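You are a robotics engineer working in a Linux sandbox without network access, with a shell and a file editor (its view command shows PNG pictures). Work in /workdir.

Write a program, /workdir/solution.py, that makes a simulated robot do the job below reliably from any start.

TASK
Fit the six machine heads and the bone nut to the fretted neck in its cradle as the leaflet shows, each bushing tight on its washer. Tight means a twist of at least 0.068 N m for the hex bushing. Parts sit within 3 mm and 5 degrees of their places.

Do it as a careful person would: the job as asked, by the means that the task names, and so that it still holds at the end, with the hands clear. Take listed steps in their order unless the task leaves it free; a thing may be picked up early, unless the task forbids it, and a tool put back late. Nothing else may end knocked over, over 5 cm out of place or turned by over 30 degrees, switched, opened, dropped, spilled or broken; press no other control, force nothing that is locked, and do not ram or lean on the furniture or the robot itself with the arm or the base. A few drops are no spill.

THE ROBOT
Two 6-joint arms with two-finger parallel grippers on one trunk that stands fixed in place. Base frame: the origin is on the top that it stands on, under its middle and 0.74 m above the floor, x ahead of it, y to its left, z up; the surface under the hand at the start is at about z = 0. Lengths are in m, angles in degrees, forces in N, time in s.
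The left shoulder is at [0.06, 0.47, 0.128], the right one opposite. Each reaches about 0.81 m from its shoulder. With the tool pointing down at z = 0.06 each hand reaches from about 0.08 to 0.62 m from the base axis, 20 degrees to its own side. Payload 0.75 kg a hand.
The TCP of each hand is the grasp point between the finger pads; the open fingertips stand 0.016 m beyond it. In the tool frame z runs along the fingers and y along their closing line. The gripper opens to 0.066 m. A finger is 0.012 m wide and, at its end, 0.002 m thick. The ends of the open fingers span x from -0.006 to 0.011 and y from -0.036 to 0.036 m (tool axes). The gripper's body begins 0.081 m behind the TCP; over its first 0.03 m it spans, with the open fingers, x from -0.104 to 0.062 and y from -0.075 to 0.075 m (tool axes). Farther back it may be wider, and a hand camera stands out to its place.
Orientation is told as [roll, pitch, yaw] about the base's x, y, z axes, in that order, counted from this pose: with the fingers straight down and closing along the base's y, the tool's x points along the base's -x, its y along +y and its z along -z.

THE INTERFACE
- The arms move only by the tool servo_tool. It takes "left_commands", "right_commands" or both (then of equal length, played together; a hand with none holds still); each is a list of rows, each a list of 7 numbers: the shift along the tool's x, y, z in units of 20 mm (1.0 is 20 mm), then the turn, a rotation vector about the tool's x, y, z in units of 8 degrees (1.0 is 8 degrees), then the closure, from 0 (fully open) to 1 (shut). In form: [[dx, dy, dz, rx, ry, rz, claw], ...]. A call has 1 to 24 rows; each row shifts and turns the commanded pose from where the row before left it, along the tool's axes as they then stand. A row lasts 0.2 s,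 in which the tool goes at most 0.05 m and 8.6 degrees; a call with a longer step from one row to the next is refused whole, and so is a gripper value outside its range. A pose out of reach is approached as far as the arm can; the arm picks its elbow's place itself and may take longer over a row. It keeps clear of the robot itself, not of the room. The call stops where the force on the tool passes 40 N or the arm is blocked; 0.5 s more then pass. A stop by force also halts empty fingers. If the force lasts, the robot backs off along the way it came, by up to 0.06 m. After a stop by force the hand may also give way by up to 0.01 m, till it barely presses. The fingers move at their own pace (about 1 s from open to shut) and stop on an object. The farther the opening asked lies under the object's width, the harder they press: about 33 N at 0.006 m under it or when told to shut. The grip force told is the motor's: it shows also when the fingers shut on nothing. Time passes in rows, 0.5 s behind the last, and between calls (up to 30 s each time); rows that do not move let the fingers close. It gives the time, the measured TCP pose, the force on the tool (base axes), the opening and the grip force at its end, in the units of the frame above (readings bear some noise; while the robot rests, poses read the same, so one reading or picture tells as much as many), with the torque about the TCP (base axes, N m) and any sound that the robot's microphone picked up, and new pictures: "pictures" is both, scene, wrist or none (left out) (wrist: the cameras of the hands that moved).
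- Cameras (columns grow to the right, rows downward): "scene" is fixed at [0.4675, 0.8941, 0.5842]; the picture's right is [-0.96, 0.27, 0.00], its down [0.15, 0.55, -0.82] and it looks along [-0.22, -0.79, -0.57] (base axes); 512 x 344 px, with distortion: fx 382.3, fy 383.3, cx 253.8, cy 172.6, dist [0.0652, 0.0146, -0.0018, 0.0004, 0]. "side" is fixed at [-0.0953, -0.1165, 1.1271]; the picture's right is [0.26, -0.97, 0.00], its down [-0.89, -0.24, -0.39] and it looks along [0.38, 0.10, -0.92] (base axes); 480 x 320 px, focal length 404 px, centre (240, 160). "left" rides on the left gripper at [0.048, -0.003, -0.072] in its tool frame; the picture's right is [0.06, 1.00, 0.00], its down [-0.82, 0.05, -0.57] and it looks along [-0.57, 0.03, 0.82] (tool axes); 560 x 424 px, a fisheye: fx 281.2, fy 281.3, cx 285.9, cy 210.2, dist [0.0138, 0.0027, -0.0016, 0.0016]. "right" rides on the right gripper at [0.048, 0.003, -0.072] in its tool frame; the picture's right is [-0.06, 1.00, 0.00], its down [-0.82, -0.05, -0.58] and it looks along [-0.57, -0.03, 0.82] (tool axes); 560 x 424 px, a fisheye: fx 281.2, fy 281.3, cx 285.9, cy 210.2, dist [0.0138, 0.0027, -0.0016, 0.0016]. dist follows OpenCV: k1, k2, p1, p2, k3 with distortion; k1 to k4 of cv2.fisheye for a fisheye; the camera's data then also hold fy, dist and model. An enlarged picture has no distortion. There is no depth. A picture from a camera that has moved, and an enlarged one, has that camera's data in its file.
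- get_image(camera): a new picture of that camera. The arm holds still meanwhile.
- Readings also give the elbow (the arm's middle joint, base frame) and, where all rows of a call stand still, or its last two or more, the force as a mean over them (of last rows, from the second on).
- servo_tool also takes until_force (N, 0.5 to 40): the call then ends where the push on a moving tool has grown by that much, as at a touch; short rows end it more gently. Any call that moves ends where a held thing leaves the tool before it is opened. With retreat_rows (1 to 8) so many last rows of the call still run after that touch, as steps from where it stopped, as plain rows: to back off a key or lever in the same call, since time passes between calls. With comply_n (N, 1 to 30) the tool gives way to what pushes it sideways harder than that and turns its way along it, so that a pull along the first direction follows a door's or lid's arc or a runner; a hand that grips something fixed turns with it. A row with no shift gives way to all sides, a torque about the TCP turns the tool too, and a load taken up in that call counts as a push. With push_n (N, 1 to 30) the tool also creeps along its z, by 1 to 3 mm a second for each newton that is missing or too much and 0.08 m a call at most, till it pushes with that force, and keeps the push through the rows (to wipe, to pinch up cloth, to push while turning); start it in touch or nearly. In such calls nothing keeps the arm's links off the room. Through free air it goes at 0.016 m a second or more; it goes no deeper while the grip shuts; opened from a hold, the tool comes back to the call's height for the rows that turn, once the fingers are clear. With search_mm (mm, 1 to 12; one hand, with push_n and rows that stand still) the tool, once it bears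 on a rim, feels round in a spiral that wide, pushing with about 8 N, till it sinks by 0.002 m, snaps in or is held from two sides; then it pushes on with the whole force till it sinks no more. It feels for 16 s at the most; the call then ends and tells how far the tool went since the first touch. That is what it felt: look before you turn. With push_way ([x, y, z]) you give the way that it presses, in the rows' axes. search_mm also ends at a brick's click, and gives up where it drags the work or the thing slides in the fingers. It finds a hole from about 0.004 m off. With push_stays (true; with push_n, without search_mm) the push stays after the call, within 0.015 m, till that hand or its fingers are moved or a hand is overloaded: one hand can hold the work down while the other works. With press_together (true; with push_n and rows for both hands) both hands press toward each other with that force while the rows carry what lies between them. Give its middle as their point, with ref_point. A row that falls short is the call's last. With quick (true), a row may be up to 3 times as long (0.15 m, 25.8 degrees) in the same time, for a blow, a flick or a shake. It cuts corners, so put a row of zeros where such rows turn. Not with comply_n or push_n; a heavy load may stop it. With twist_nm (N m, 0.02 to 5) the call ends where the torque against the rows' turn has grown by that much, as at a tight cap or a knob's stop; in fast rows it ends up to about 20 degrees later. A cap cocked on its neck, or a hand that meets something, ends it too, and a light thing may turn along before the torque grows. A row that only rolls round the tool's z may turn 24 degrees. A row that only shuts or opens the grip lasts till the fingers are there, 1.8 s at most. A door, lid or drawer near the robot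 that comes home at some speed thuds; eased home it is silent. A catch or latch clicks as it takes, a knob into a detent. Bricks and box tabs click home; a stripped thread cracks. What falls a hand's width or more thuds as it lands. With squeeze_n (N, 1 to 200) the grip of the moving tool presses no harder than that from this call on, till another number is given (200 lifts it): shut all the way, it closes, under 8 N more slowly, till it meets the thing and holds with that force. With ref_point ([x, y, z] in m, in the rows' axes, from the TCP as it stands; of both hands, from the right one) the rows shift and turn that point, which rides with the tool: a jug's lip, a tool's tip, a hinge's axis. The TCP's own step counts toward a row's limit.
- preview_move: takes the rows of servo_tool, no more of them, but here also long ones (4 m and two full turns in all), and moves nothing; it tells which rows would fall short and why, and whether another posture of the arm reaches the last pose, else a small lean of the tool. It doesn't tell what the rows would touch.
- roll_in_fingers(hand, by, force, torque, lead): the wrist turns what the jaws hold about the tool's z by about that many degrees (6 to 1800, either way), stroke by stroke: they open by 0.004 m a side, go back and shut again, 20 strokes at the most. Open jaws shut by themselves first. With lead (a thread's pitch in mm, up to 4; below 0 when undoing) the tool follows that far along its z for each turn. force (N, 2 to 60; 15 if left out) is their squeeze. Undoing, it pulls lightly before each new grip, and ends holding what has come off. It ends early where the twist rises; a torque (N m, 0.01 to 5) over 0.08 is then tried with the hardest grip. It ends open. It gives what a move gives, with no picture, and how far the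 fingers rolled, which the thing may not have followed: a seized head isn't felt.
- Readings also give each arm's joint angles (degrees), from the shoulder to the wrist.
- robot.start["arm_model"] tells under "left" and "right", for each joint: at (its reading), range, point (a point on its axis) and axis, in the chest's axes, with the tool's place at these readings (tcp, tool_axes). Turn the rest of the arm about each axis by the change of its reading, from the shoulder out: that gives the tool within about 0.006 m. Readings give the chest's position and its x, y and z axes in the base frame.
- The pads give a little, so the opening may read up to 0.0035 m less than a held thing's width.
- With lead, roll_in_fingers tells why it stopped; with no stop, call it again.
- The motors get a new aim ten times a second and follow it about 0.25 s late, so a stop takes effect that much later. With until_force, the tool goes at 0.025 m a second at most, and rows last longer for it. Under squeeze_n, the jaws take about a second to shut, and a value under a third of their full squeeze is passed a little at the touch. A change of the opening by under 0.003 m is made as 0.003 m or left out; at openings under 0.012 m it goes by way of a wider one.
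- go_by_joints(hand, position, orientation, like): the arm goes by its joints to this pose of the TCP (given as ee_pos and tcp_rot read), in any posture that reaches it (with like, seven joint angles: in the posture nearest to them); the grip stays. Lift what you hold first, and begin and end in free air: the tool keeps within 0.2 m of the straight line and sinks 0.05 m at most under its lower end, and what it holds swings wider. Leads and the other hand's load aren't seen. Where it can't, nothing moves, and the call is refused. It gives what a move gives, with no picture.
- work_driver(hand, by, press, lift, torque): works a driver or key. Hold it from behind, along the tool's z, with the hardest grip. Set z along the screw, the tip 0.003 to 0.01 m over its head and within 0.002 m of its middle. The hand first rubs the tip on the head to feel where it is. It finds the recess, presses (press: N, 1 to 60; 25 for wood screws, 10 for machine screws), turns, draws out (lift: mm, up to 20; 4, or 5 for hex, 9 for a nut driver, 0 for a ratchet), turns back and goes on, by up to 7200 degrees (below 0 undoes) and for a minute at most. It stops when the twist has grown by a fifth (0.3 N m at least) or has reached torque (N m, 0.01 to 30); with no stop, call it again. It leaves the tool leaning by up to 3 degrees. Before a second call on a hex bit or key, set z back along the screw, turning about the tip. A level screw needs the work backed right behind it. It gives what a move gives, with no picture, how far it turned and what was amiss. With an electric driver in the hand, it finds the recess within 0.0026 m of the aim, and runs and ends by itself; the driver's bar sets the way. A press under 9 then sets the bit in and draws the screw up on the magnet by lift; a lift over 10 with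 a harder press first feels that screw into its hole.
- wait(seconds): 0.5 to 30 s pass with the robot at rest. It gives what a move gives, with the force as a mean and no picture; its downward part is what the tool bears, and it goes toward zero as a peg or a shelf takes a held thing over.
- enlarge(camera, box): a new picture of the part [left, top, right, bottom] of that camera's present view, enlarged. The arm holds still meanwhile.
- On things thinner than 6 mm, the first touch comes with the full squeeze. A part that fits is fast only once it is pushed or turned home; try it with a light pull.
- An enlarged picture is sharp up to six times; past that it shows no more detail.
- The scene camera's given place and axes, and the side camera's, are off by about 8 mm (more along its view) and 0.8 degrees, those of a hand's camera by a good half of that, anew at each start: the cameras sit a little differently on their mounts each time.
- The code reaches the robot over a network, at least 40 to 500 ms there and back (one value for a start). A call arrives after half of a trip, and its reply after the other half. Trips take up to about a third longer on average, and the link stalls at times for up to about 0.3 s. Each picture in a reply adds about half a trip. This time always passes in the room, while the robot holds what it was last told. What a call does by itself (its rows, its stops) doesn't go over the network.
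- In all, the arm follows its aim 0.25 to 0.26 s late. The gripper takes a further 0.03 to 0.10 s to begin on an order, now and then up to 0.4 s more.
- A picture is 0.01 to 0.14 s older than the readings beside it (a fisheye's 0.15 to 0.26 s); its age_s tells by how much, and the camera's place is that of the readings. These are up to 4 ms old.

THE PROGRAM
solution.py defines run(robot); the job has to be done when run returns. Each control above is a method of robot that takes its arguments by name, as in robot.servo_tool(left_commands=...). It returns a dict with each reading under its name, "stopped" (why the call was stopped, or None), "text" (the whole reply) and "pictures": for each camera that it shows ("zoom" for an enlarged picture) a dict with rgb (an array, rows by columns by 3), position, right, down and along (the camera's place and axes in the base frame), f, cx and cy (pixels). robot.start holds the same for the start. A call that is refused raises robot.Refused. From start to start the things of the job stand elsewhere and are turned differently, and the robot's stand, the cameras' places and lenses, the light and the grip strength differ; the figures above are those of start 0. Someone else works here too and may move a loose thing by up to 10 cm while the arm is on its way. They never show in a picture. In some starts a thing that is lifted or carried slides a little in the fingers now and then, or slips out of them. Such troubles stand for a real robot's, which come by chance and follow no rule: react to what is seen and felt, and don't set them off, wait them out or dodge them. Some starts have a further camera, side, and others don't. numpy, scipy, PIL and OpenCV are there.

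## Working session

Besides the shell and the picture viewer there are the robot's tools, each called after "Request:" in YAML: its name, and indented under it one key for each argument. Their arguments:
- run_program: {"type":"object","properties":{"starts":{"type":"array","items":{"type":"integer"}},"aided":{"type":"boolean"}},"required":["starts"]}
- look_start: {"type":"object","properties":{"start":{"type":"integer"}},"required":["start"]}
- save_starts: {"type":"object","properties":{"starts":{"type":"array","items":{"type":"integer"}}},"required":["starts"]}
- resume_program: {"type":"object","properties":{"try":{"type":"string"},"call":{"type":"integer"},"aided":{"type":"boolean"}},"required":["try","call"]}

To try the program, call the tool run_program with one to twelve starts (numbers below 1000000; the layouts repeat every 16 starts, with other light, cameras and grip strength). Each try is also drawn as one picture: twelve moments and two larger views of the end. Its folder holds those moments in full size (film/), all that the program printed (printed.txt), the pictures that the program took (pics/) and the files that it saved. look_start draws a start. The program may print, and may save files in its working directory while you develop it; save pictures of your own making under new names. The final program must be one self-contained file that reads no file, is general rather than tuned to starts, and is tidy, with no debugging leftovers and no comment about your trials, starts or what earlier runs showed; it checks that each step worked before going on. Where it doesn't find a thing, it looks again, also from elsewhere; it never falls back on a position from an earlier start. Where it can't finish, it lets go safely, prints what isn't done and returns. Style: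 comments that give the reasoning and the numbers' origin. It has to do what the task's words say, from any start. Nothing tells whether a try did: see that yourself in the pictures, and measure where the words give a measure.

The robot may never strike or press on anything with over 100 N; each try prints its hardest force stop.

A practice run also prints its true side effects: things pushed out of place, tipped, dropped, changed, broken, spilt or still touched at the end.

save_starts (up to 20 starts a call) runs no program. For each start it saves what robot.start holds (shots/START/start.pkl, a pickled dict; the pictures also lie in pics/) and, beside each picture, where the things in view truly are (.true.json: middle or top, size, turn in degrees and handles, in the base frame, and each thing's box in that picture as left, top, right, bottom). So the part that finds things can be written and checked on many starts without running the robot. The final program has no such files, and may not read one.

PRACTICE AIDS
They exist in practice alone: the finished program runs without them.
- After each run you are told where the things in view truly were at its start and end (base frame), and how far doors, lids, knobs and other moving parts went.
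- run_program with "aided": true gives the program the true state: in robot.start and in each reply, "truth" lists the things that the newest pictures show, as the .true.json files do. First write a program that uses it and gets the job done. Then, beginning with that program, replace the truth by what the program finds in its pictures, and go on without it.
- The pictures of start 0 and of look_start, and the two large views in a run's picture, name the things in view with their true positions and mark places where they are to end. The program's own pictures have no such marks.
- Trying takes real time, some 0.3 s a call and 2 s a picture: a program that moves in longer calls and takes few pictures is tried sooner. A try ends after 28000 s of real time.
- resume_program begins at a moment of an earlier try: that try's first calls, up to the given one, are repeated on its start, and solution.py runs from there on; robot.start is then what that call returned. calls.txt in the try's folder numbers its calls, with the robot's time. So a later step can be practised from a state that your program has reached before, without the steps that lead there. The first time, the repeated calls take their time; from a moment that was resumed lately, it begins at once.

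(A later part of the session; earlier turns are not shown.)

```bash
cd /workdir && cat dev/g_bench.py dev/i_hands.py dev/z_run.py dev/header.txt
```

```text
# ---------------------------------------------------------------- what stands where

class Part:
    def __init__(self, kind, frame):
        self.kind, self.frame, self.fitted = kind, frame, False
        self.setbacks = []  # the arms and grips with which it went badly where it lies
        self.deferred = False  # whether it was passed over for want of a grip

    def solids(self):
        return [solid.moved(self.frame) for solid in self.kind.shape.bodies()]

    def grounded(self):
        """Its pose, where what is seen within 4 mm of the table is taken to lie on it."""
        lowest = apply(self.frame, self.kind.hull)[:, 2].min()
        return shifted(self.frame, -Z * lowest * (lowest < 4))


def cradle_solids():
    """Board, nest, middle rest and heel block, from the middle of the nest's top."""
    return [box(52, (-573, 87), (-27, -13)), box(39, (-66, 66), (-13, 0)), box(42, (-256, -228), (-13, 18)),
            box(46, (-542, -513), (-13, 18))]


def neck_solids():
    rows = [(neck_half_width(y), y) for y in (HEEL, -84)]
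    return [Solid(ends_of(HEADSTOCK[2:], 0), ends_of(HEADSTOCK[2:], HEADSTOCK_TOP)), box(35, (-84, -60), (0, HEADSTOCK_TOP)),
            Solid(ends_of(rows, 0), ends_of(rows, FRETBOARD_TOP))]


# The neck is taken by its sides, where it balances.
NECK = Kind("neck", 1, Shape(neck_solids()) + neck_shape(), None, [(0, 0, 0)], (0, -260, 14), [
    Grip((0, y, 23), side * X, -Z, 11, 46.5, abs(y + 268) / 15) for y in (-268, -280, -250) for side in (-1, 1)])


def strip_solids():
    return strip_shape().solids + [Solid(circle(4, 0, peg, 8), circle(4, 22.5, peg, 8)) for peg in PEGS + PINS]


def leaflet_solids():
    """The easel: its sheet leans back to a ridge, and its prop comes down 190 mm behind the sheet's foot."""
    return [Solid(*([[-4, y, 0], [145, y, 270], [192, y, 0]] for y in (-426, 2)))]


def column(radius, height, at):
    return Solid(circle(radius, 0, at, 12), circle(radius, height, at, 12))


# The robot's camera mast, and the two arms' feet with their turrets, of which it keeps 25 mm clear.
ROBOT_SOLIDS = [column(68, 900, (0, 0))] + [column(radius, height, (60, y)) for y in (-470, 470) for radius, height in ((105, 22), (88, 215))]


class Relief:
    """The height of the highest thing over each cell. A pose that is free here can be reached straight from above."""

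    def __init__(self, solids, margin=2.0):
        self.heights = np.zeros(GRID.shape[:2])
        for solid in solids:
            corners = (np.vstack([solid.low, solid.high])[:, :2] - CORNER) / CELL
            low, high = np.maximum(corners.min(0) - 3, 0).astype(int), np.maximum(corners.max(0) + 4, 0).astype(int)
            patch = np.s_[low[1]:high[1], low[0]:high[0]]
            sideways, up = solid.normals[:, :2], solid.normals[:, 2]
            room = solid.limits + margin * np.linalg.norm(sideways, axis=1) - GRID[patch] @ sideways.T
            level = room / np.where(np.abs(up) < 1e-6, 1e-6, up)
            top = np.minimum(level[..., up > -1e-6].min(-1), max(solid.low[:, 2].max(), solid.high[:, 2].max()))
            inside = top > level[..., up <= -1e-6].max(-1, initial=-1)
            self.heights[patch] = np.maximum(self.heights[patch], np.where(inside, top, 0))

    def under(self, points):
        cells = np.clip(np.rint((points[..., :2] - CORNER) / CELL).astype(int), 0, np.array(GRID.shape[1::-1]) - 1)
        return self.heights[cells[..., 1], cells[..., 0]]

    def room(self, points):
        return np.min(points[..., 2] - self.under(points))


class Bench:
    """The poses of the large things, and the small parts that have been found."""

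    SHAPES = {"nest": nest_shape(), "neck": neck_shape() + fretboard_shape(-102, -330), "strip": strip_shape(),
              "leaflet": leaflet_shape(), "wall": Shape().draw([[0, 0, 0], [0, 330, 0]])}
    SOLIDS = {"nest": cradle_solids(), "neck": neck_solids(), "strip": strip_solids(), "leaflet": leaflet_solids(),
              "wall": [box(150, (-900, 900), (0, 900)).moved(pose([147, 0, 0]))]}

    def __init__(self):
        self.frames, self.parts = {}, []

    def solids(self, without=()):
        large = [solid.moved(frame) for name, frame in self.frames.items() if name not in without for solid in self.SOLIDS[name]]
        return large + [solid for part in self.parts if part not in without for solid in part.solids()]

    def screens(self, point, radius, without=()):
        """What may hide the ball about a point; it is shrunk a little, since things touch."""
        return [solid.shrunk(0.8) for solid in self.solids(without) if solid.clearance(point) < radius + 40]

    def loose(self, kind):
        return [part for part in self.parts if part.kind is kind and not part.fitted]

    def lacks(self, kind):
        return kind.count - sum(part.kind is kind for part in self.parts)

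    def find_large(self, views, screens, names):
        """Finds large things by their colours and then by their edges, and tells whether all were found."""
        overview, found = Overview(views), 0
        for name in names:
            if name == "leaflet":
                score, frame = overview.paper_corner(Relief(self.solids(), margin=6))
            else:
                score, frame = overview.match(PAINTS[name], range(-20, 21, 4) if name == "nest" else range(0, 360, 4))
            # The leaflet's print blurs its corner and has lines like its left edge, so the outermost good fit is taken.
            shifts = [Y * y for y in range(-24, 130, 12)] if name == "leaflet" else [Z * NEST_TOP * (name == "nest")]
            fits = [fit(views, self.SHAPES[name], shifted(frame, shift), (8, 8, 1, 0.3, 0.3, 4), screens, reach=10) for shift in shifts]
            edges = max(fits, key=lambda one: one.share + one.frame[1, 3] / 1500)
            note("large", name, score, edges.share, edges.frame[:3, 3], heading(edges.frame[:3, 0]), sorted({(round(f.frame[1, 3]), round(float(f.share), 2)) for f in fits}))
            if score > 0.35 and edges.share > 0.75:
                self.frames[name], found = edges.frame, found + 1
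        return found == len(names)

    def find_wall(self, views, screens):
        """The wall stands behind the easel's prop; where its foot doesn't show, it is taken to touch the prop."""
        nearest = apply(self.frames["leaflet"], [[192, 0, 0], [192, -424, 0]])[:, 0].max()
        fits = [fit(views, self.SHAPES["wall"], pose([nearest + x, 150, 0]), (15, 0.1, 0.1, 0.1, 0.1, 1.5), screens, reach=8)
                for x in range(0, 80, 12)]
        self.frames["wall"] = next((f.frame for f in fits if f.share > 0.5), pose([nearest, 0, 0]))

    def find_parts(self, arm, view, kinds, near):
        """Takes a close look at each spot of the picture that no known thing explains."""
        eye = view.frame[:3, 3]
        for colour, point in spots(view, Relief(self.solids([*self.parts, "leaflet", "wall"]), margin=0), near):
            wanted = [kind for kind in kinds if kind.colour == colour and self.lacks(kind)]
            if not wanted or any(solid.hides(point[None], eye, grow=3)[0] for solid in self.solids()):
                continue
            close = arm.look(point, max(kind.radius for kind in wanted) + 10)
            screens = arm.screens() + self.screens(point, 20)
            for kind, mark in [(kind, mark) for kind in wanted for mark in kind.marks]:
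                found = identify(close, kind, mark, point, screens)
                note("spot", colour, point, kind.name, found.share, found.count, found.frame[:3, 3], found.frame[2, 2], view=close, items=[(kind.shape, found.frame)])
                twice = any(np.linalg.norm(part.frame[:2, 3] - found.frame[:2, 3]) < 9 for part in self.parts)
                # A plain shape, or a few edges of any shape, also fit other things.
                if found.share > (0.85 if kind in (BUSHING, NUT) else 0.76) and found.support > 7 and not twice:
                    self.parts.insert(0, Part(kind, found.frame))  # a part that has fallen may lie in the others' way, so it goes first
                    break


# ---------------------------------------------------------------- looking, taking and putting

# Where the left hand stands to see the table, as x, y, yaw and lean; the later ones look behind what hid something.
LOOKOUTS = [(400, 120, 0, -5), (180, 60, -30, -10), (230, 330, -20, -10), (400, 400, 0, -10), (540, 380, 0, -5),
            (440, 160, -70, 0), (520, 250, -20, 5), (300, 520, 20, -10), (250, 150, -90, -10), (330, 250, 30, -10), (500, 520, 0, 0),
            (170, 260, -110, -10), (290, 420, 145, 0)]
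# The looks at the nest that tell an arm's errors: distance, yaw from the way that the arm points, lean, angle off the fingers.
NEST_LOOKS = [(200, 0, 0, 15), (200, 0, 25, 30), (200, -70, 0, 15), (200, -90, 25, 30), (330, 0, 0, 50), (200, 55, 25, 30),
              (200, 120, 0, 15), (200, 0, -30, 28)]


class Hands:
    def __init__(self, robot):
        self.robot, self.bench = robot, Bench()
        self.left, self.right = self.arms = [Arm(robot, side) for side in ("left", "right")]
        self.left.other, self.right.other = self.right, self.left
        self.held = self.holder = self.origin = None  # the part in a hand, that hand's arm, and where the part lay
        self.grip = self.hold = None  # how it was taken, and the tool's pose in its frame
        self.last_seen, self.sought = None, True  # where a part was last lost from sight, and whether it was sought since
        self.rounds = 0  # of the lookouts

    def planner(self, *without):
        return Planner(self.bench, self.arms, (self.held, *without))

    def travel(self, arm, goal, opening=None, without=(), alone=True):
        """Takes a hand, with what it holds, over everything to a pose; the other arm first gets out of the way."""
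        if alone and gap(arm.other.tool, PARKED[arm.other.side])[0] > 30:
            self.travel(arm.other, PARKED[arm.other.side], alone=False)
        points = hand_points(round(max(arm.opening, opening or 0)))
        if self.holder is arm:
            points = np.vstack([points, apply(inverse(self.hold), self.held.kind.hull)])
        way = self.planner(*without).way(arm, goal, points)
        if opening is not None:
            arm.claw = 1 - min(opening, OPEN) / OPEN
        self.check(arm, arm.follow(way, rest=1))

    def holds(self, arm):
        """Whether a part is between the fingers; those that miss a washer shut on its peg, of 11 mm at most."""
        return arm.opening > (11.5 if self.held.kind is WASHER else 1.5)

    def check(self, arm, stop=None):
        if self.holder is arm:
            self.held.frame = arm.tool @ inverse(self.hold)
            if not self.holds(arm):
                raise Mishap("the %s slipped from the fingers" % self.held.kind.name)
        if stop:
            raise Mishap("a move was stopped: %s" % stop)

    def free_looks(self, arm, tools):
        relief = self.planner().wide
        return [tool for tool in tools if arm.reaches(tool) and relief.room(apply(tool, hand_points(OPEN))) > 30]

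    def look_from(self, tools):
        """Takes the left hand to the first of these poses that is free."""
        tools = self.free_looks(self.left, tools)
        if not tools:
            raise Mishap("the left hand finds no place to look from")
        self.travel(self.left, tools[0], OPEN)
        return self.left

    def look_across(self, point, yaws):
        """Takes the left camera to where it sees a point from 45 degrees above, toward one of the headings."""
        return self.look_from([self.left.viewpoint(point, 170, yaw, 25, 20) for yaw in yaws])

    def lookouts(self, near=None):
        """Takes the left hand from lookout to lookout, and gives all pictures so far with what screens them."""
        views, screens, arm = [], [], self.left
        swing = (0, 25, -25)[self.rounds % 3]  # each round sees things a little differently, past the fingers
        tools = [pose((x, y, 230), tool_axes(yaw + swing, lean)) for x, y, yaw, lean in LOOKOUTS]
        if near is not None:
            close = [arm.viewpoint(near * [1, 1, 0], 270, heading(near - arm.shoulder) + yaw + swing, 5, 25) for yaw in (0, 75, -75)]
            tools = close + sorted(tools, key=lambda tool: np.linalg.norm(tool[:2, 3] - near[:2]))
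        for tool in self.free_looks(arm, tools):
            self.travel(arm, tool, OPEN)
            views.append(arm.look())
            screens.append(arm.screens())
            note("lookout", view=views[-1])
            yield views, screens
        self.rounds += 1

    def find_large(self, names, least, near=None):
        for views, screens in self.lookouts(near):
            if len(views) >= least and self.bench.find_large(views, screens, names):
                return views, screens
        raise Failed("not in sight: " + " or ".join(names))

    def find_parts(self, kinds, near=None):
        for views, _ in self.lookouts(near):
            self.bench.find_parts(self.left, views[-1], kinds, near)
            if not any(map(self.bench.lacks, kinds)):
                return

    def find_washers(self):
        """Finds the strip anew, and looks which of its pegs carry a washer."""
        bench, arm, before = self.bench, self.left, self.bench.frames["strip"]
        bench.parts = [part for part in bench.parts if part.kind is not WASHER or part.fitted]
        self.find_large(["strip"], 3, before[:3, 3])
        if gap(before, bench.frames["strip"])[1] > 90:  # without its washers it looks much the same both ways round
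            bench.frames["strip"] = bench.frames["strip"] @ pose(rotation=turn(Z, 180))
        middle = bench.frames["strip"][:3, 3]
        # Seen that far ahead of the fingers, no peg hides behind them.
        self.look_from([arm.viewpoint(middle, 240, heading(middle - arm.shoulder) + yaw, lean, 45) for yaw in (0, 40, -40) for lean in (-15, 0, -30)])
        frames = [bench.frames["strip"] @ pose(peg) for peg in PEGS + PINS]
        fits = [self.see(arm, WASHER.shape, frame, RESTING, frame[:3, 3], 14, hunt=4, others=[frame @ UPSIDE_DOWN]) for frame in frames]
        fits = sorted(fits, key=lambda found: -found.support)[:bench.lacks(WASHER)]
        bench.parts += [Part(WASHER, found.frame) for found in fits if found.share > 0.76 and found.count > 30]

    def calibrate(self):
        for arm in self.arms:
            find_eye(arm)
        # Till the arm's errors are known its pictures disagree, so each is searched by itself.
        if not any(self.bench.find_large(views[-1:], screens[-1:], ["nest"]) for views, screens in self.lookouts()):
            raise Failed("the nest is not in sight")
        sightings, frames, shape = [], self.bench.frames, Bench.SHAPES["nest"]
        for arm in self.arms:
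            for distance, yaw, lean, off in NEST_LOOKS:
                middle = frames["nest"][:3, 3]
                bearing = heading(middle - arm.shoulder)
                tool = arm.viewpoint(middle, distance, bearing + yaw, lean, off)
                # A look that is out of reach is swung about the nest, toward the shoulder.
                swung = [pose(middle, turn(turn(Z, bearing) @ Y, -angle)) @ pose(-middle) @ tool for angle in (0, 10, 20, 30)]
                for tool in self.free_looks(arm, swung)[:1]:
                    self.travel(arm, tool)
                    view, screens = arm.look(middle, 80), [arm.screens()]
                    found = fit([view], shape, frames["nest"], (10, 10, 10, 4, 4, 4), screens, hunt=30, reach=4)
                    found = fit([view], shape, found.frame, (10, 10, 10, 3, 3, 3), screens)
                    note("nest", arm.side, found.share, found.frame[:3, 3] - middle, gap(found.frame, frames["nest"])[1], view=view, items=[(shape, found.frame)])
                    if found.share > 0.72:
                        sightings.append((arm, arm.joints, inverse(view.frame) @ found.frame))
                        frames["nest"] = find_offsets(self.arms, sightings)
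            note("offsets", arm.offsets)
            if sum(sighting[0] is arm for sighting in sightings) < 3:
                raise Failed("the %s camera does not show the nest" % arm.side)

    def see(self, arm, shape, guess, slack, point, radius, without=(), hunt=8.0, others=(), enough=0.85):
        """Fits a shape to an enlarged picture of the ball about a point; the fingers and other things screen it."""
        view, screens = arm.look(point, radius), arm.screens() + self.bench.screens(point, radius, without)
        found = best_fit(view, shape, guess, slack, screens, hunt, others, enough)
        note("see", found.share, found.count, "moved", apply(found.frame, apply(inverse(guess), point)) - point, np.degrees(turn_vector(found.frame[:3, :3] @ guess[:3, :3].T)), view=view, items=[(shape, found.frame)], screens=screens)
        return found

    def see_part(self, arm, part, slack, hunt, others=(), enough=0.85):
        """Sets a part's pose from a close look, and tells whether it was seen about where it was thought to be."""
        middle = part.kind.hull.min(0) / 2 + part.kind.hull.max(0) / 2
        radius = np.linalg.norm(part.kind.hull - middle, axis=1).max() + hunt / 2 + 1
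        found = self.see(arm, part.kind.shape, part.frame, slack, apply(part.frame, middle), radius, [part], hunt, others, enough)
        if found.share > 0.68:
            part.frame = found.frame
        return found.share > 0.68

    def swung(self, axis, angles):
        """The poses of the held part, had it swung either way about an axis of the tool through the pads."""
        spot = apply(inverse(self.hold), self.grip.spot)
        return [self.holder.tool @ pose(spot, turn(axis, sign * angle)) @ pose(-spot) @ inverse(self.hold)
                for angle in angles for sign in (-1, 1)]

    def see_held(self, arm):
        """Sets how the part lies in the fingers, and tells whether it showed; it may have slid, swung or rolled there."""
        others = self.swung(Y, (15, 35, 60)) + self.swung(Z, (25, 45)) + [self.held.frame @ pose(rotation=turn(Z, 30))]
        seen = self.see_part(arm, self.held, (2, 2, 2, 6, 6, 6), 5, others)
        self.hold = inverse(self.held.frame) @ arm.tool
        note("in hand", seen, (self.hold @ inverse(self.grip.hold))[:3, 3], np.degrees(turn_vector(self.grip.hold[:3, :3].T @ self.hold[:3, :3])))
        return seen

    def descend(self, arm, tool, point, wide=0.6, high=0.6, over=0.0):
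        """Lowers the hand to a pose, with a point of it (in the tool's frame) that close to its place, or over mm short of it.

        The last mm are gone in steps that each mend the side error, so that the shoulder need not turn back.
        """
        goal = apply(tool, point)
        start = min(7.0, (apply(arm.tool, point) - goal)[2] - 3)
        self.check(arm, arm.follow([between(arm.tool, arm.over(tool, point, start), part) for part in (0.4, 0.8, 1)], step=12))
        trail = []
        for height in np.arange(start - 2.5, over + 0.5, -2.5):
            trail.append(apply(arm.tool, point) - goal)
            self.check(arm, arm.settle(point, goal + Z * height, wide, 1.0, tries=1))
        trail.append(apply(arm.tool, point) - goal)
        self.check(arm, arm.settle(point, goal, wide, high, over))
        note("descend", *[t.round(1) for t in trail], "->", apply(arm.tool, point) - goal, gap(arm.tool, tool)[1])

    def sink(self, arm, point, goal, depth):
        """Lowers a point of the hand past a rim to its goal depth mm under that, and tells how far under the rim it got.

        Till it is past the rim only the shoulder moves, which keeps the aim best.
        """
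        lead, height, trail = 0.0, (apply(arm.tool, point) - goal)[2], []
        for _ in range(14):
            if height < 0.8 or lead > STALL:
                break
            step, before = min(3.0, height + 0.5), height
            self.check(arm, arm.nudge(arm.steer(point, goal + Z * (height - step), np.inf if height > depth - 1.5 else 1.0)[0]))
            height = (apply(arm.tool, point) - goal)[2]
            lead = max(0.0, lead + step - before + height) * (height < depth + 1.2 or before - height < 0.7)
            trail.append(np.r_[apply(arm.tool, point) - goal, lead].round(1))
        note("sink", depth, *trail)
        return depth - height

    def rise(self, arm, height=HOVER):
        self.check(arm, arm.follow([shifted(arm.tool, Z * height * part) for part in (0.15, 0.4, 0.7, 1)]))

    def close_on(self, arm, part, grip):
        point = apply(inverse(grip.hold), grip.spot)
        self.descend(arm, part.frame @ grip.hold, point)
        if np.linalg.norm(apply(arm.tool, point) - apply(part.frame, grip.spot)) > 4:
            part.setbacks += [(arm, grip)] * 2  # as where the robot keeps the hand off itself, which it will do again
            raise Mishap("the fingers do not get to the %s" % part.kind.name)
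        for claw in (arm.claw, 1.0) if grip.bite == FEELING else ():  # the fingertips come down on what it lies on, and shut along that
            arm.claw = claw
            self.check(arm, arm.push(4))
        self.held, self.holder, self.origin, self.grip, self.hold = part, arm, part.frame, grip, inverse(part.frame) @ arm.tool
        self.hold = self.hold @ pose(Y * apply(inverse(self.hold), grip.spot)[1])  # the closing fingers centre it
        arm.set_opening(0)
        note("gripped", arm.opening, arm.reply[arm.side + "_gripper_force"])
        if not self.holds(arm):
            self.release(arm)
            raise Mishap("the fingers missed the %s" % part.kind.name)

    def take(self, arm, part, grip):
        part.setbacks.append((arm, grip))  # so that another grip is preferred if this ends in a mishap
        self.travel(arm, arm.over(part.frame @ grip.hold, apply(inverse(grip.hold), grip.spot), HOVER), grip.gape, [part])
        before = part.frame
        twins = [before @ pose(Z * 9.7, turn(X, 180))] * (part.kind is NUT)  # only its string slots tell which way up it is
        if not self.see_part(arm, part, RESTING, 8, twins, 1.0 if twins else 0.85):
            self.lose(part)
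            raise Mishap("a %s is no longer where it was" % part.kind.name)
        if gap(before, part.frame)[0] > 7 or gap(before, part.frame)[1] > 12:
            part.setbacks.clear()
            raise Mishap("a %s has been moved" % part.kind.name)
        self.close_on(arm, part, grip)
        part.setbacks.pop()
        self.rise(arm)
        self.see_held(arm)

    def release(self, arm):
        self.held = self.holder = None
        arm.set_opening(self.grip.gape)
        self.rise(arm)

    def lose(self, part):
        self.bench.parts = [other for other in self.bench.parts if other is not part]
        self.last_seen, self.sought = part.frame[:3, 3], False

    def set_down(self, stop):
        """Puts the held part down in a resting pose; if it has swung in the fingers, it tips back by itself."""
        arm, part, tool = self.holder, self.held, self.grip.letting_go(stop)
        lowest = min(apply(tool @ inverse(self.hold), part.kind.hull)[:, 2].min(), apply(tool, hand_points(0))[:, 2].min())
        tool = shifted(tool, Z * (apply(stop, part.kind.hull)[:, 2].min() + 0.5 - lowest))
        point = apply(inverse(self.hold), self.grip.spot)
        self.travel(arm, arm.over(tool, point, HOVER))
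        self.descend(arm, tool, point, 2, 0.8)
        self.release(arm)
        part.frame = shifted(stop, (part.frame[:3, 3] - stop[:3, 3]) * [1, 1, 0])

    def put_aside(self):
        """Frees the hand: a small part goes to a bare place on the table, the neck back to where it lay."""
        self.held.setbacks.append((self.holder, self.grip))
        self.set_down(self.origin if self.held.kind is NECK else self.planner().rest(self.holder, self.held.kind, self.grip))

    def recover(self):
        """After a mishap: gets the hands off the work, and forgets the place of a part that has fallen."""
        for arm in self.arms:
            if arm.tool[2, 3] < 110:
                arm.follow([shifted(arm.tool, Z * height) for height in (4, 10, 18, 25)])
        if self.held and not self.holds(self.holder):
            note("LOST", self.held.kind.name, self.held.frame[:3, 3], view=self.holder.look())
            self.lose(self.held)
            self.held = self.holder = None

    def fitness(self, goals):
        """The cost of putting the held part on each goal as it now lies in the fingers; the last 2 mm it may slide."""
        spot, planner = apply(inverse(self.hold), self.grip.spot), self.planner()
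        sound = self.grip in self.held.kind.fitting and abs(spot[0] - PAD) < 4.5 and spot[2] < TIP + 0.7
        return [planner.cost(self.holder, shifted(goal @ self.hold, Z * 2), self.grip.gape, 10) if sound else np.inf for goal in goals]

    def bring(self, part, goals):
        """Takes a part in a grip that suits one of the goals, if need be after putting it down elsewhere."""
        for _ in range(5):
            stop = None
            if not self.held:
                move = self.planner(part).move(part, goals)
                if move is None:  # it may come free when the others are gone; if it does not, it may have been seen wrongly
                    self.lose(part) if part.deferred else self.bench.parts.sort(key=lambda other: other is part)
                    part.deferred = True
                    break
                arm, grip, stop = move
                self.take(arm, part, grip)
            costs = self.fitness(goals)
            if min(costs) < (np.inf if stop is None else 3):
                return goals[np.argmin(costs)]
            if stop is None:
                self.put_aside()
            else:
                self.set_down(stop)
                part.setbacks.clear()
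        raise Mishap("no grip on a %s suits its place" % part.kind.name)


def run(robot):
    job = Job(robot)
    steps = job.steps()
    for k, (_, step) in enumerate(steps):
        try:
            job.attempt(step)
        except Exception as reason:  # whatever stops the work, the hands still have to let go of it
            print("Not done: %s. Reason: %s." % (", ".join(name for name, _ in steps[k:]), reason))
            break
    else:
        print("The machine heads, washers, bushings and the nut are fitted.")
    try:
        job.attempt(job.leave)
    except Exception as reason:
        print("The hands are not parked: %s." % reason)
        job.let_go()
"""Fits six machine heads, their washers and bushings, and the bone nut to a guitar neck in its cradle.

The order is the leaflet's: heads into the nest, neck over their posts, washers, bushings, nut.
Things are found with the hand cameras, by colour first and then by fitting their edges. The arms' readings are some mm and
degrees off, so each arm is calibrated on the nest, and each pick and each placing is aimed by a picture from close by.
Each step ends with a look at its result, and is tried again after a slip, a miss or a part that has been moved.
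"""
```

```bash
cd /workdir && grep -E "twists|MISHAP|GAUGE|stroke|shut at" runs/040_start190/log.txt | cut -c1-200 | sed -n '30,175p'
```

```text
[760 1081] stroke 299.31 9.00 0.06 [-1.4 -0.1  1.1] [ 0.87 -0.9   5.82]
[769 1092] shut at 5.63 4.18 9.00
[771 1097] stroke 300.22 9.00 -0.01 [-2.1  3.2  2.8] [ 0.66 -1.01  4.92]
[782 1109] shut at 3.32 3.34 9.00
[784 1114] stroke 299.00 9.00 0.00 [ 1.9 -4.4  0.2] [ 1.16 -0.49  3.02]
[788 1120] shut at 4.83 2.51 9.00
[790 1125] stroke 300.24 9.00 -0.01 [ 1.1 -3.6  3.5] [ 0.75 -0.4   4.12]
[794 1132] shut at 3.94 1.68 9.00
[796 1136] stroke 300.05 9.00 0.01 [-1.3  2.8  0.8] [ 0.14 -0.14  3.72]
[800 1142] shut at 3.23 0.84 9.00
[802 1148] stroke 299.16 9.00 0.03 [ 2.8 -4.6  0.1] [ 0.46 -0.26  2.73]
[811 1161] shut at 3.83 0.01 9.00
[813 1164] stroke 99.17 9.00 -0.08 [ 1.3 -3.3  0.6] [-2.58  1.8   3.44]
[819 1169]   twists [-0.01  0.07  0.13  0.16  0.11  0.17] 9.00
[824 1174] GAUGE [-0.02 -0.01 15.12] washer 0.82 -0.11
[853 1216] GAUGE [ 0.    0.   21.38] washer 0.88 -0.51
[866 1234] shut at 6.55 5.88 9.00
[868 1239] stroke 318.83 9.00 -0.02 [-2.8  4.  -0.4] [ 0.31 -0.72  6.06]
[874 1247] shut at 5.56 4.99 9.00
[876 1252] stroke 299.58 9.00 0.03 [-1.7  2.9 -0.7] [-0.01 -0.69  5.25]
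[882 1260] shut at 4.86 4.16 9.00
[884 1264] stroke 299.97 9.00 0.01 [-1.5  1.5  1.8] [ 0.45 -0.94  4.33]
[888 1271] shut at 3.56 3.33 9.00
[890 1275] stroke 299.24 9.00 0.03 [-1.5  1.9  2.4] [ 0.35 -0.91  3.33]
[894 1282] shut at 3.06 2.50 9.00
[896 1286] stroke 299.70 9.00 0.02 [-2.9  5.2 -0.4] [-0.07 -0.59  2.72]
[904 1297] shut at 3.26 1.66 9.00
[906 1302] stroke 299.81 9.00 0.01 [-2.   2.4  4.6] [ 0.01 -0.06  2.61]
[911 1310] shut at 3.26 0.83 9.00
[913 1314] stroke 300.01 9.00 0.01 [-0.4  0.2  3.1] [ 0.1  -0.16  2.51]
[918 1322] shut at 3.05 -0.00 9.00
[920 1325] stroke 125.76 9.00 -0.12 [-0.9  1.9 -0.5] [-0.87  0.85  2.96]
[923 1328]   twists [0.13 0.15 0.15] 9.00
[928 1331] GAUGE [ 0.02  0.01 16.55] washer 0.87 -0.38
[938 1345] shut at 3.38 1.05 9.00
[940 1347] stroke 7.47 9.20 -0.11 [-0.6  0.8 -0.3] [ 0.07 -0.06  3.36]
[944 1351]   twists [-0.04  0.09  0.13  0.23] 9.20
[949 1357] GAUGE [ 0.01  0.01 16.5 ] washer 0.85 -0.39
[956 1368] shut at 2.85 1.00 9.00
[958 1370] stroke 3.96 9.00 -0.18 [ 1.1 -0.1  1.9] [0.78 0.45 2.86]
[962 1373]   twists [0.06 0.1  0.22 0.17] 9.20
[967 1380] GAUGE [ 0.02  0.01 16.3 ] washer 0.83 0.09
[980 1396] shut at 4.86 0.80 4.20
[985 1404] GAUGE [ 0.02  0.01 15.52] washer 0.85 -0.43
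[997 1420] shut at 2.84 0.02 9.00
[999 1422] stroke 4.70 9.00 -0.16 [-1.1  2.1 -0.1] [ 0.05 -0.32  2.83]
[1002 1425]   twists [0.07 0.2  0.19] 9.00
[1004 1427] MISHAP a bushing does not come tight
[1008 1433] GAUGE [ 0.01  0.01 15.55] washer 0.83 -0.61
[1021 1450] shut at 3.72 0.05 9.00
[1023 1452] stroke 5.13 9.20 0.07 [-1.3  0.9  0. ] [-0.07  1.01  3.12]
[1026 1454]   twists [0.19 0.17 0.2 ] 9.60
[1031 1462] GAUGE [ 0.02  0.01 15.3 ] washer 0.84 -0.01
[1078 1548] GAUGE [-0.01 -0.01 21.31] washer 0.88 0.32
[1086 1561] shut at 6.85 5.81 9.00
[1088 1566] stroke 300.53 9.00 0.04 [ 0.  -0.7  4.6] [ 0.34 -0.59  5.7 ]
[1093 1573] shut at 4.33 4.97 9.00
[1095 1578] stroke 299.49 9.00 0.03 [-0.1 -1.1  0.9] [ 0.84 -0.82  3.8 ]
[1104 1589] shut at 4.44 4.14 9.00
[1106 1593] stroke 300.52 9.00 0.03 [-2.8  3.7  3.2] [ 0.21 -0.5   3.8 ]
[1111 1601] shut at 3.23 3.30 9.00
[1113 1606] stroke 299.98 9.00 -0.00 [-1.4  0.2  1.3] [ 0.22 -0.33  2.51]
[1119 1614] shut at 2.73 2.47 9.00
[1121 1618] stroke 299.30 9.20 0.02 [ 1.4 -3.7  4.4] [ 0.41 -0.63  2.6 ]
[1129 1628] shut at 2.83 1.64 9.00
[1131 1632] stroke 299.96 9.00 -0.03 [-4.   4.3  0.9] [ 0.17 -0.85  2.38]
[1136 1639] shut at 3.42 0.81 9.00
[1138 1644] stroke 299.55 9.00 0.03 [-2.4  2.   3.7] [ 0.14 -0.22  2.71]
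[1144 1653] shut at 3.53 -0.03 9.00
[1146 1656] stroke 80.24 9.00 -0.10 [-2.3  2.7  0.2] [-0.18  0.26  3.54]
[1149 1658]   twists [0.13 0.13 0.18] 9.00
[1154 1664] GAUGE [-0.01 -0.   15.17] washer 0.86 0.29
[1186 1710] GAUGE [ 0.01  0.   21.38] washer 0.86 0.08
[1194 1721] shut at 6.29 5.88 9.20
[1196 1725] stroke 315.59 9.00 -0.00 [-1.5  1.5  1.6] [ 0.3  -0.18  5.78]
[1200 1732] shut at 5.22 5.00 9.00
[1202 1737] stroke 299.97 9.00 0.02 [ 1.5 -2.9  5.4] [0.08 0.21 4.77]
[1206 1743] shut at 4.59 4.17 9.00
[1208 1748] stroke 299.56 9.00 0.04 [-1.9  1.6  1.9] [ 0.15 -0.2   4.16]
[1214 1756] shut at 3.41 3.34 9.20
[1216 1761] stroke 300.45 9.00 -0.02 [-0.7 -0.3  3.1] [ 0.32 -0.11  3.15]
[1220 1768] shut at 2.60 2.50 9.00
[1222 1772] stroke 299.62 9.00 0.06 [-2.4  2.7  0.6] [ 0.51 -0.01  2.25]
[1229 1781] shut at 3.29 1.67 9.00
[1231 1786] stroke 299.67 9.00 0.04 [-1.3  0.2  4.9] [ 1.02 -0.21  2.75]
[1237 1794] shut at 3.31 0.84 9.00
[1239 1799] stroke 300.17 9.00 0.09 [-4.3  4.2  3.3] [-0.18  0.25  2.25]
[1249 1811] shut at 3.09 0.00 9.00
[1251 1814] stroke 75.42 9.00 -0.13 [-0.3  0.5  0.1] [-0.94  0.8   3.02]
[1255 1818]   twists [0.12 0.12 0.17 0.17] 9.00
[1260 1824] GAUGE [-0.   -0.   16.26] washer 0.83 0.67
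[1268 1835] shut at 3.44 0.76 9.00
[1270 1837] stroke 6.39 9.20 -0.15 [ 1.5 -2.1 -0.5] [-0.18 -0.37  3.33]
[1274 1841]   twists [0.   0.13 0.15 0.19] 9.20
[1279 1847] GAUGE [-0.01 -0.01 16.38] washer 0.83 0.64
[1288 1860] shut at 3.19 0.88 9.00
[1290 1862] stroke 4.92 9.00 -0.04 [ 0.5 -3.7  1. ] [0.36 1.11 3.11]
[1294 1865]   twists [0.09 0.15 0.13 0.2 ] 9.60
[1299 1873] GAUGE [ 0.02  0.01 16.42] washer 0.82 0.05
[1306 1883] shut at 2.55 0.92 9.00
[1308 1885] stroke 5.10 9.20 -0.21 [0.2 0.  0.6] [0.19 0.93 2.55]
[1312 1888]   twists [0.05 0.08 0.19 0.3 ] 9.20
[1317 1896] GAUGE [ 0.04  0.02 16.52] washer 0.83 -0.35
[1325 1908] shut at 2.83 1.02 9.00
[1327 1910] stroke 4.21 9.20 -0.19 [-0.3  2.   0.7] [0.18 0.53 2.73]
[1330 1912]   twists [0.15 0.18 0.23] 9.20
[1332 1915] MISHAP a bushing does not come tight
[1336 1922] GAUGE [-0.02 -0.01 16.16] washer 0.82 0.81
[1342 1930] shut at 3.33 0.66 9.00
[1344 1932] stroke 5.12 9.20 0.10 [-0.6  0.2  0.2] [0.39 0.56 3.22]
[1347 1935]   twists [0.18 0.17 0.12] 9.60
[1352 1942] GAUGE [ 0.04  0.03 16.53] washer 0.83 -0.51
[1359 1953] shut at 2.73 1.03 9.00
[1361 1955] stroke 2.75 9.20 -0.04 [-0.8 -0.4  0.5] [0.38 0.35 2.63]
[1364 1958]   twists [0.21 0.18 0.19] 9.40
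[1369 1965] GAUGE [ 0.06  0.04 16.41] washer 0.83 1.04
[1377 1977] shut at 3.35 0.91 9.00
[1379 1978] stroke 4.38 9.20 0.10 [ 2.4 -4.   1.7] [0.32 0.83 3.55]
[1382 1981]   twists [0.2  0.18 0.18] 9.60
[1387 1988] GAUGE [-0.   -0.   16.43] washer 0.84 0.44
[1398 2003] shut at 3.77 0.93 9.00
[1400 2005] stroke 5.96 9.20 0.09 [-0.2 -0.1  0.6] [-0.14  0.25  4.05]
[1403 2008]   twists [0.2  0.1  0.16] 9.80
[1408 2015] GAUGE [ 0.06  0.04 16.5 ] washer 0.83 -0.19
[1419 2029] shut at 2.95 1.00 9.00
[1421 2031] stroke 3.47 9.20 0.01 [0.5 0.5 1.1] [0.37 0.29 2.84]
[1424 2034]   twists [0.18 0.26 0.2 ] 9.60
[1426 2037] MISHAP a bushing does not come tight
[1430 2043] GAUGE [ 0.05  0.03 16.49] washer 0.84 -0.49
[1439 2056] shut at 3.27 0.99 9.00
[1441 2058] stroke 3.90 9.20 0.04 [ 1.3 -2.   0. ] [-0.22 -0.82  3.07]
[1444 2060]   twists [0.18 0.18 0.17] 9.60
[1449 2068] GAUGE [ 0.05  0.03 16.44] washer 0.84 -0.68
[1463 2084] shut at 3.72 0.94 9.00
[1465 2086] stroke 3.68 9.20 0.09 [-0.2 -0.4 -0.3] [0.79 1.08 3.7 ]
[1468 2089]   twists [0.17 0.2  0.09] 9.60
[1473 2096] GAUGE [ 0.05  0.03 16.47] washer 0.85 -0.32
[1482 2108] shut at 3.18 0.97 9.00
[1484 2110] stroke 4.84 9.20 -0.00 [ 2.5 -3.4  2.7] [0.22 0.76 2.67]
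[1487 2113]   twists [0.28 0.23 0.15] 9.60
[1492 2120] GAUGE [ 0.04  0.02 16.44] washer 0.85 0.18
[1502 2133] shut at 2.55 0.94 9.00
[1504 2135] stroke 3.45 9.20 -0.04 [-0.3  0.4 -0.1] [0.26 0.79 2.74]
[1507 2138]   twists [0.25 0.29 0.25] 9.60
[1512 2145] GAUGE [ 0.03  0.02 16.4 ] washer 0.84 0.29
[1519 2156] shut at 3.09 0.90 9.00
```

```bash
cd /workdir && sed -n '345,352p;470,505p;672,800p' runs/040_start187/log.txt | cut -c1-190
```

```text
[578 707] see 0.99 167 moved [0.58 0.1  0.4 ] [-0.6  -1.23 -0.07] #168
[578 707] in hand True [0.48 0.07 0.31] [-1.08  0.7   0.74]
[579 712] STOPPED servo_tool stopped in row 18 (left hand): the held thing left the tool; the commanded pose is now the measured one
[579 712] MISHAP the bushing slipped from the fingers
[581 713] LOST bushing [275.78   7.77  84.23] #169
[583 717] lookout #170
[585 721] lookout #171
[587 727] lookout #172
[870 1132] see 0.87 257 moved [ 0.74 -0.73 -0.29] [17.34 -2.91 -1.94] #207
[870 1132] in hand True [ 0.23  0.29 -0.27] [-9.76 11.38 -9.45]
[876 1142] descend [0.1 0.7 7.1] [-0.   0.8  5.7] [-0.4  1.6  3.5] -> [-1.02  1.86  0.09] 0.36
[878 1144] plan bushing [242.67 213.99   4.94] cost 1.11 direct left grip 608
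[880 1149] see 0.34 217 moved [-7.27 -3.16  3.2 ] [-1.85  3.   16.38] #208
[880 1149] MISHAP a bushing is no longer where it was
[883 1154] lookout #209
[884 1154] spot brass [239.3  212.56   6.  ] bushing 0.96 122 [240.6  212.69   6.89] 0.13 #210
[886 1159] lookout #211
[888 1164] lookout #212
[889 1164] spot brass [279.26  16.36  53.  ] bushing 0.82 79 [279.27  14.68  52.89] 1.00 #213
[890 1164] spot brass [318.25  16.14  53.  ] bushing 0.81 78 [318.63  14.3   53.11] 1.00 #214
[892 1169] lookout #215
[894 1172] lookout #216
[896 1178] lookout #217
[898 1181] lookout #218
[900 1184] lookout #219
[901 1184] spot brass [  79.21 -286.11    6.  ] bushing 0.00 0 [0. 0. 0.] 1.00 #220
[903 1188] lookout #221
[905 1191] lookout #222
[907 1195] lookout #223
[909 1198] lookout #224
[911 1202] lookout #225
[913 1205] lookout #226
[915 1208] lookout #227
[915 1208] plan bushing [240.6  212.69   6.89] cost 3.57 direct left grip 608
[917 1213] see 0.96 225 moved [-1.32 -0.52 -2.29] [ 0.02  0.07 -0.37] #228
[922 1218] descend [0.6 0.6 6.9] [0.1 2.4 4. ] [ 0.3 -1.4  3.3] -> [ 0.55  0.06 -0.13] 0.16
[923 1219] gripped 0.00 25.00
[925 1222] MISHAP the fingers missed the bushing
[926 1223] plan bushing [239.28 212.19   4.61] cost 3.63 via left grip 621
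[928 1242] see 0.03 193 moved [-4.78 -4.76  0.35] [ 0.2   0.28 -2.98] #229
[928 1242] MISHAP a bushing is no longer where it was
[931 1247] lookout #230
[932 1247] spot brass [208.93 156.64   6.  ] bushing 0.95 111 [208.33 155.68   5.48] 0.12 #231
[934 1251] lookout #232
[1311 1774] GAUGE [ 0.09  0.06 15.25] washer 0.83 0.39
[1311 1774] CHECKPOINT 18
[1313 1778] lookout #276
[1315 1782] lookout #277
[1317 1788] lookout #278
[1319 1791] lookout #279
[1321 1794] lookout #280
[1323 1799] lookout #281
[1325 1802] lookout #282
[1327 1806] lookout #283
[1329 1809] lookout #284
[1331 1812] lookout #285
[1334 1820] lookout #286
[1336 1825] lookout #287
[1338 1828] lookout #288
[1340 1832] lookout #289
[1342 1836] lookout #290
[1344 1838] lookout #291
[1344 1838] MISHAP a bushing is not in sight
[1346 1843] lookout #292
[1348 1846] lookout #293
[1350 1852] lookout #294
[1351 1852] spot brass [317.88  15.26  53.  ] bushing 0.82 78 [317.84  14.6   53.02] 1.00 #295
[1353 1856] lookout #296
[1355 1859] lookout #297
[1357 1865] lookout #298
[1359 1868] lookout #299
[1361 1872] lookout #300
[1362 1872] spot brass [  80.17 -285.96    6.  ] bushing 0.00 0 [0. 0. 0.] 1.00 #301
[1364 1875] lookout #302
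[1366 1878] lookout #303
[1368 1882] lookout #304
[1370 1885] lookout #305
[1372 1889] lookout #306
[1374 1893] lookout #307
[1376 1895] lookout #308
[1376 1895] MISHAP a bushing is not in sight
[1378 1900] lookout #309
[1380 1904] lookout #310
[1382 1909] lookout #311
[1384 1912] lookout #312
[1386 1915] lookout #313
[1388 1920] lookout #314
[1390 1924] lookout #315
[1392 1927] lookout #316
[1394 1930] lookout #317
[1396 1934] lookout #318
[1399 1941] lookout #319
[1401 1947] lookout #320
[1403 1950] lookout #321
[1405 1953] lookout #322
[1407 1957] lookout #323
[1409 1960] lookout #324
[1409 1960] MISHAP a bushing is not in sight
[1411 1964] lookout #325
[1413 1968] lookout #326
[1415 1973] lookout #327
[1417 1976] lookout #328
[1419 1979] lookout #329
[1421 1984] lookout #330
[1423 1988] lookout #331
[1425 1991] lookout #332
[1427 1994] lookout #333
[1429 1998] lookout #334
[1432 2005] lookout #335
[1434 2011] lookout #336
[1436 2014] lookout #337
[1438 2018] lookout #338
[1440 2021] lookout #339
[1442 2024] lookout #340
[1442 2024] MISHAP a bushing is not in sight
[1444 2028] lookout #341
[1446 2032] lookout #342
[1448 2038] lookout #343
[1449 2038] spot brass [317.05  55.21  53.  ] bushing 0.84 82 [317.85  53.27  52.19] 1.00 #344
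[1450 2038] spot brass [278.82  15.71  53.  ] bushing 0.80 79 [278.97  14.73  53.23] 1.00 #345
[1451 2038] spot brass [317.6   15.64  53.  ] bushing 0.82 79 [318.37  14.36  53.53] 1.00 #346
[1453 2044] lookout #347
[1455 2047] lookout #348
[1457 2053] lookout #349
[1459 2056] lookout #350
[1461 2060] lookout #351
[1462 2060] spot brass [  78.97 -284.38    6.  ] bushing 0.00 0 [0. 0. 0.] 1.00 #352
[1464 2063] lookout #353
[1466 2066] lookout #354
[1468 2070] lookout #355
[1470 2073] lookout #356
[1472 2077] lookout #357
[1474 2080] lookout #358
[1476 2083] lookout #359
[1476 2083] MISHAP a bushing is not in sight
[1478 2087] lookout #360
[1480 2091] lookout #361
[1482 2097] lookout #362
[1484 2100] lookout #363
[1486 2103] lookout #364
[1488 2108] lookout #365
[1490 2111] lookout #366
[1492 2115] lookout #367
[1494 2118] lookout #368
[1496 2121] lookout #369
[1499 2129] lookout #370
[1501 2134] lookout #371
[1503 2137] lookout #372
[1505 2141] lookout #373
[1507 2144] lookout #374
[1509 2147] lookout #375
[1509 2147] MISHAP a bushing is not in sight
[1511 2151] lookout #376
[1513 2155] lookout #377
[1515 2161] lookout #378
[1517 2164] lookout #379
[1519 2167] lookout #380
[1521 2172] lookout #381
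[1523 2176] lookout #382
[1525 2179] lookout #383
[1526 2179] spot brass [  78.38 -284.53    6.  ] bushing 0.98 33 [  78.41 -286.89    5.34] 0.16 #384
[1526 2179] plan bushing [  78.41 -286.89    5.34] cost 5.54 via right grip 621
[1529 2204] see 0.97 272 moved [0.65 0.23 1.19] [ 0.44  0.89 -0.68] #385
[1533 2209] descend [-0.9  2.5  7.2] [ 0.3 -0.7  5. ] [-0.2 -0.1  2.9] -> [-0.24 -0.2   0.11] 0.44
[1534 2210] gripped 10.30 33.00
[1536 2211] see 0.94 289 moved [-0.79  0.28  0.65] [ 2.16  3.33 -0.89] #386
[1536 2211] in hand True [0.22 0.51 0.67] [ 0.63  3.64 -0.42]
[1543 2220] descend [0.7 1.6 8.2] [0.6 0.9 4.7] [0.5 0.1 2.9] -> [ 0.33 -0.39  1.13] 0.38
[1545 2222] plan bushing [ 165.87 -101.02    4.94] cost 0.51 direct left grip 613
[1549 2235] see 0.96 244 moved [-1.8   0.44  1.52] [-0.26  0.63 -0.99] #387
[1556 2242] descend [4.4 0.9 6.3] [0.6 1.3 3.2] [ 0.8 -0.5  2.7] -> [-0.4  -0.36 -0.64] 0.23
[1557 2243] gripped 10.30 33.00
[1559 2245] see 0.95 203 moved [-0.14 -0.01 -0.24] [0.09 0.16 0.4 ] #388
```

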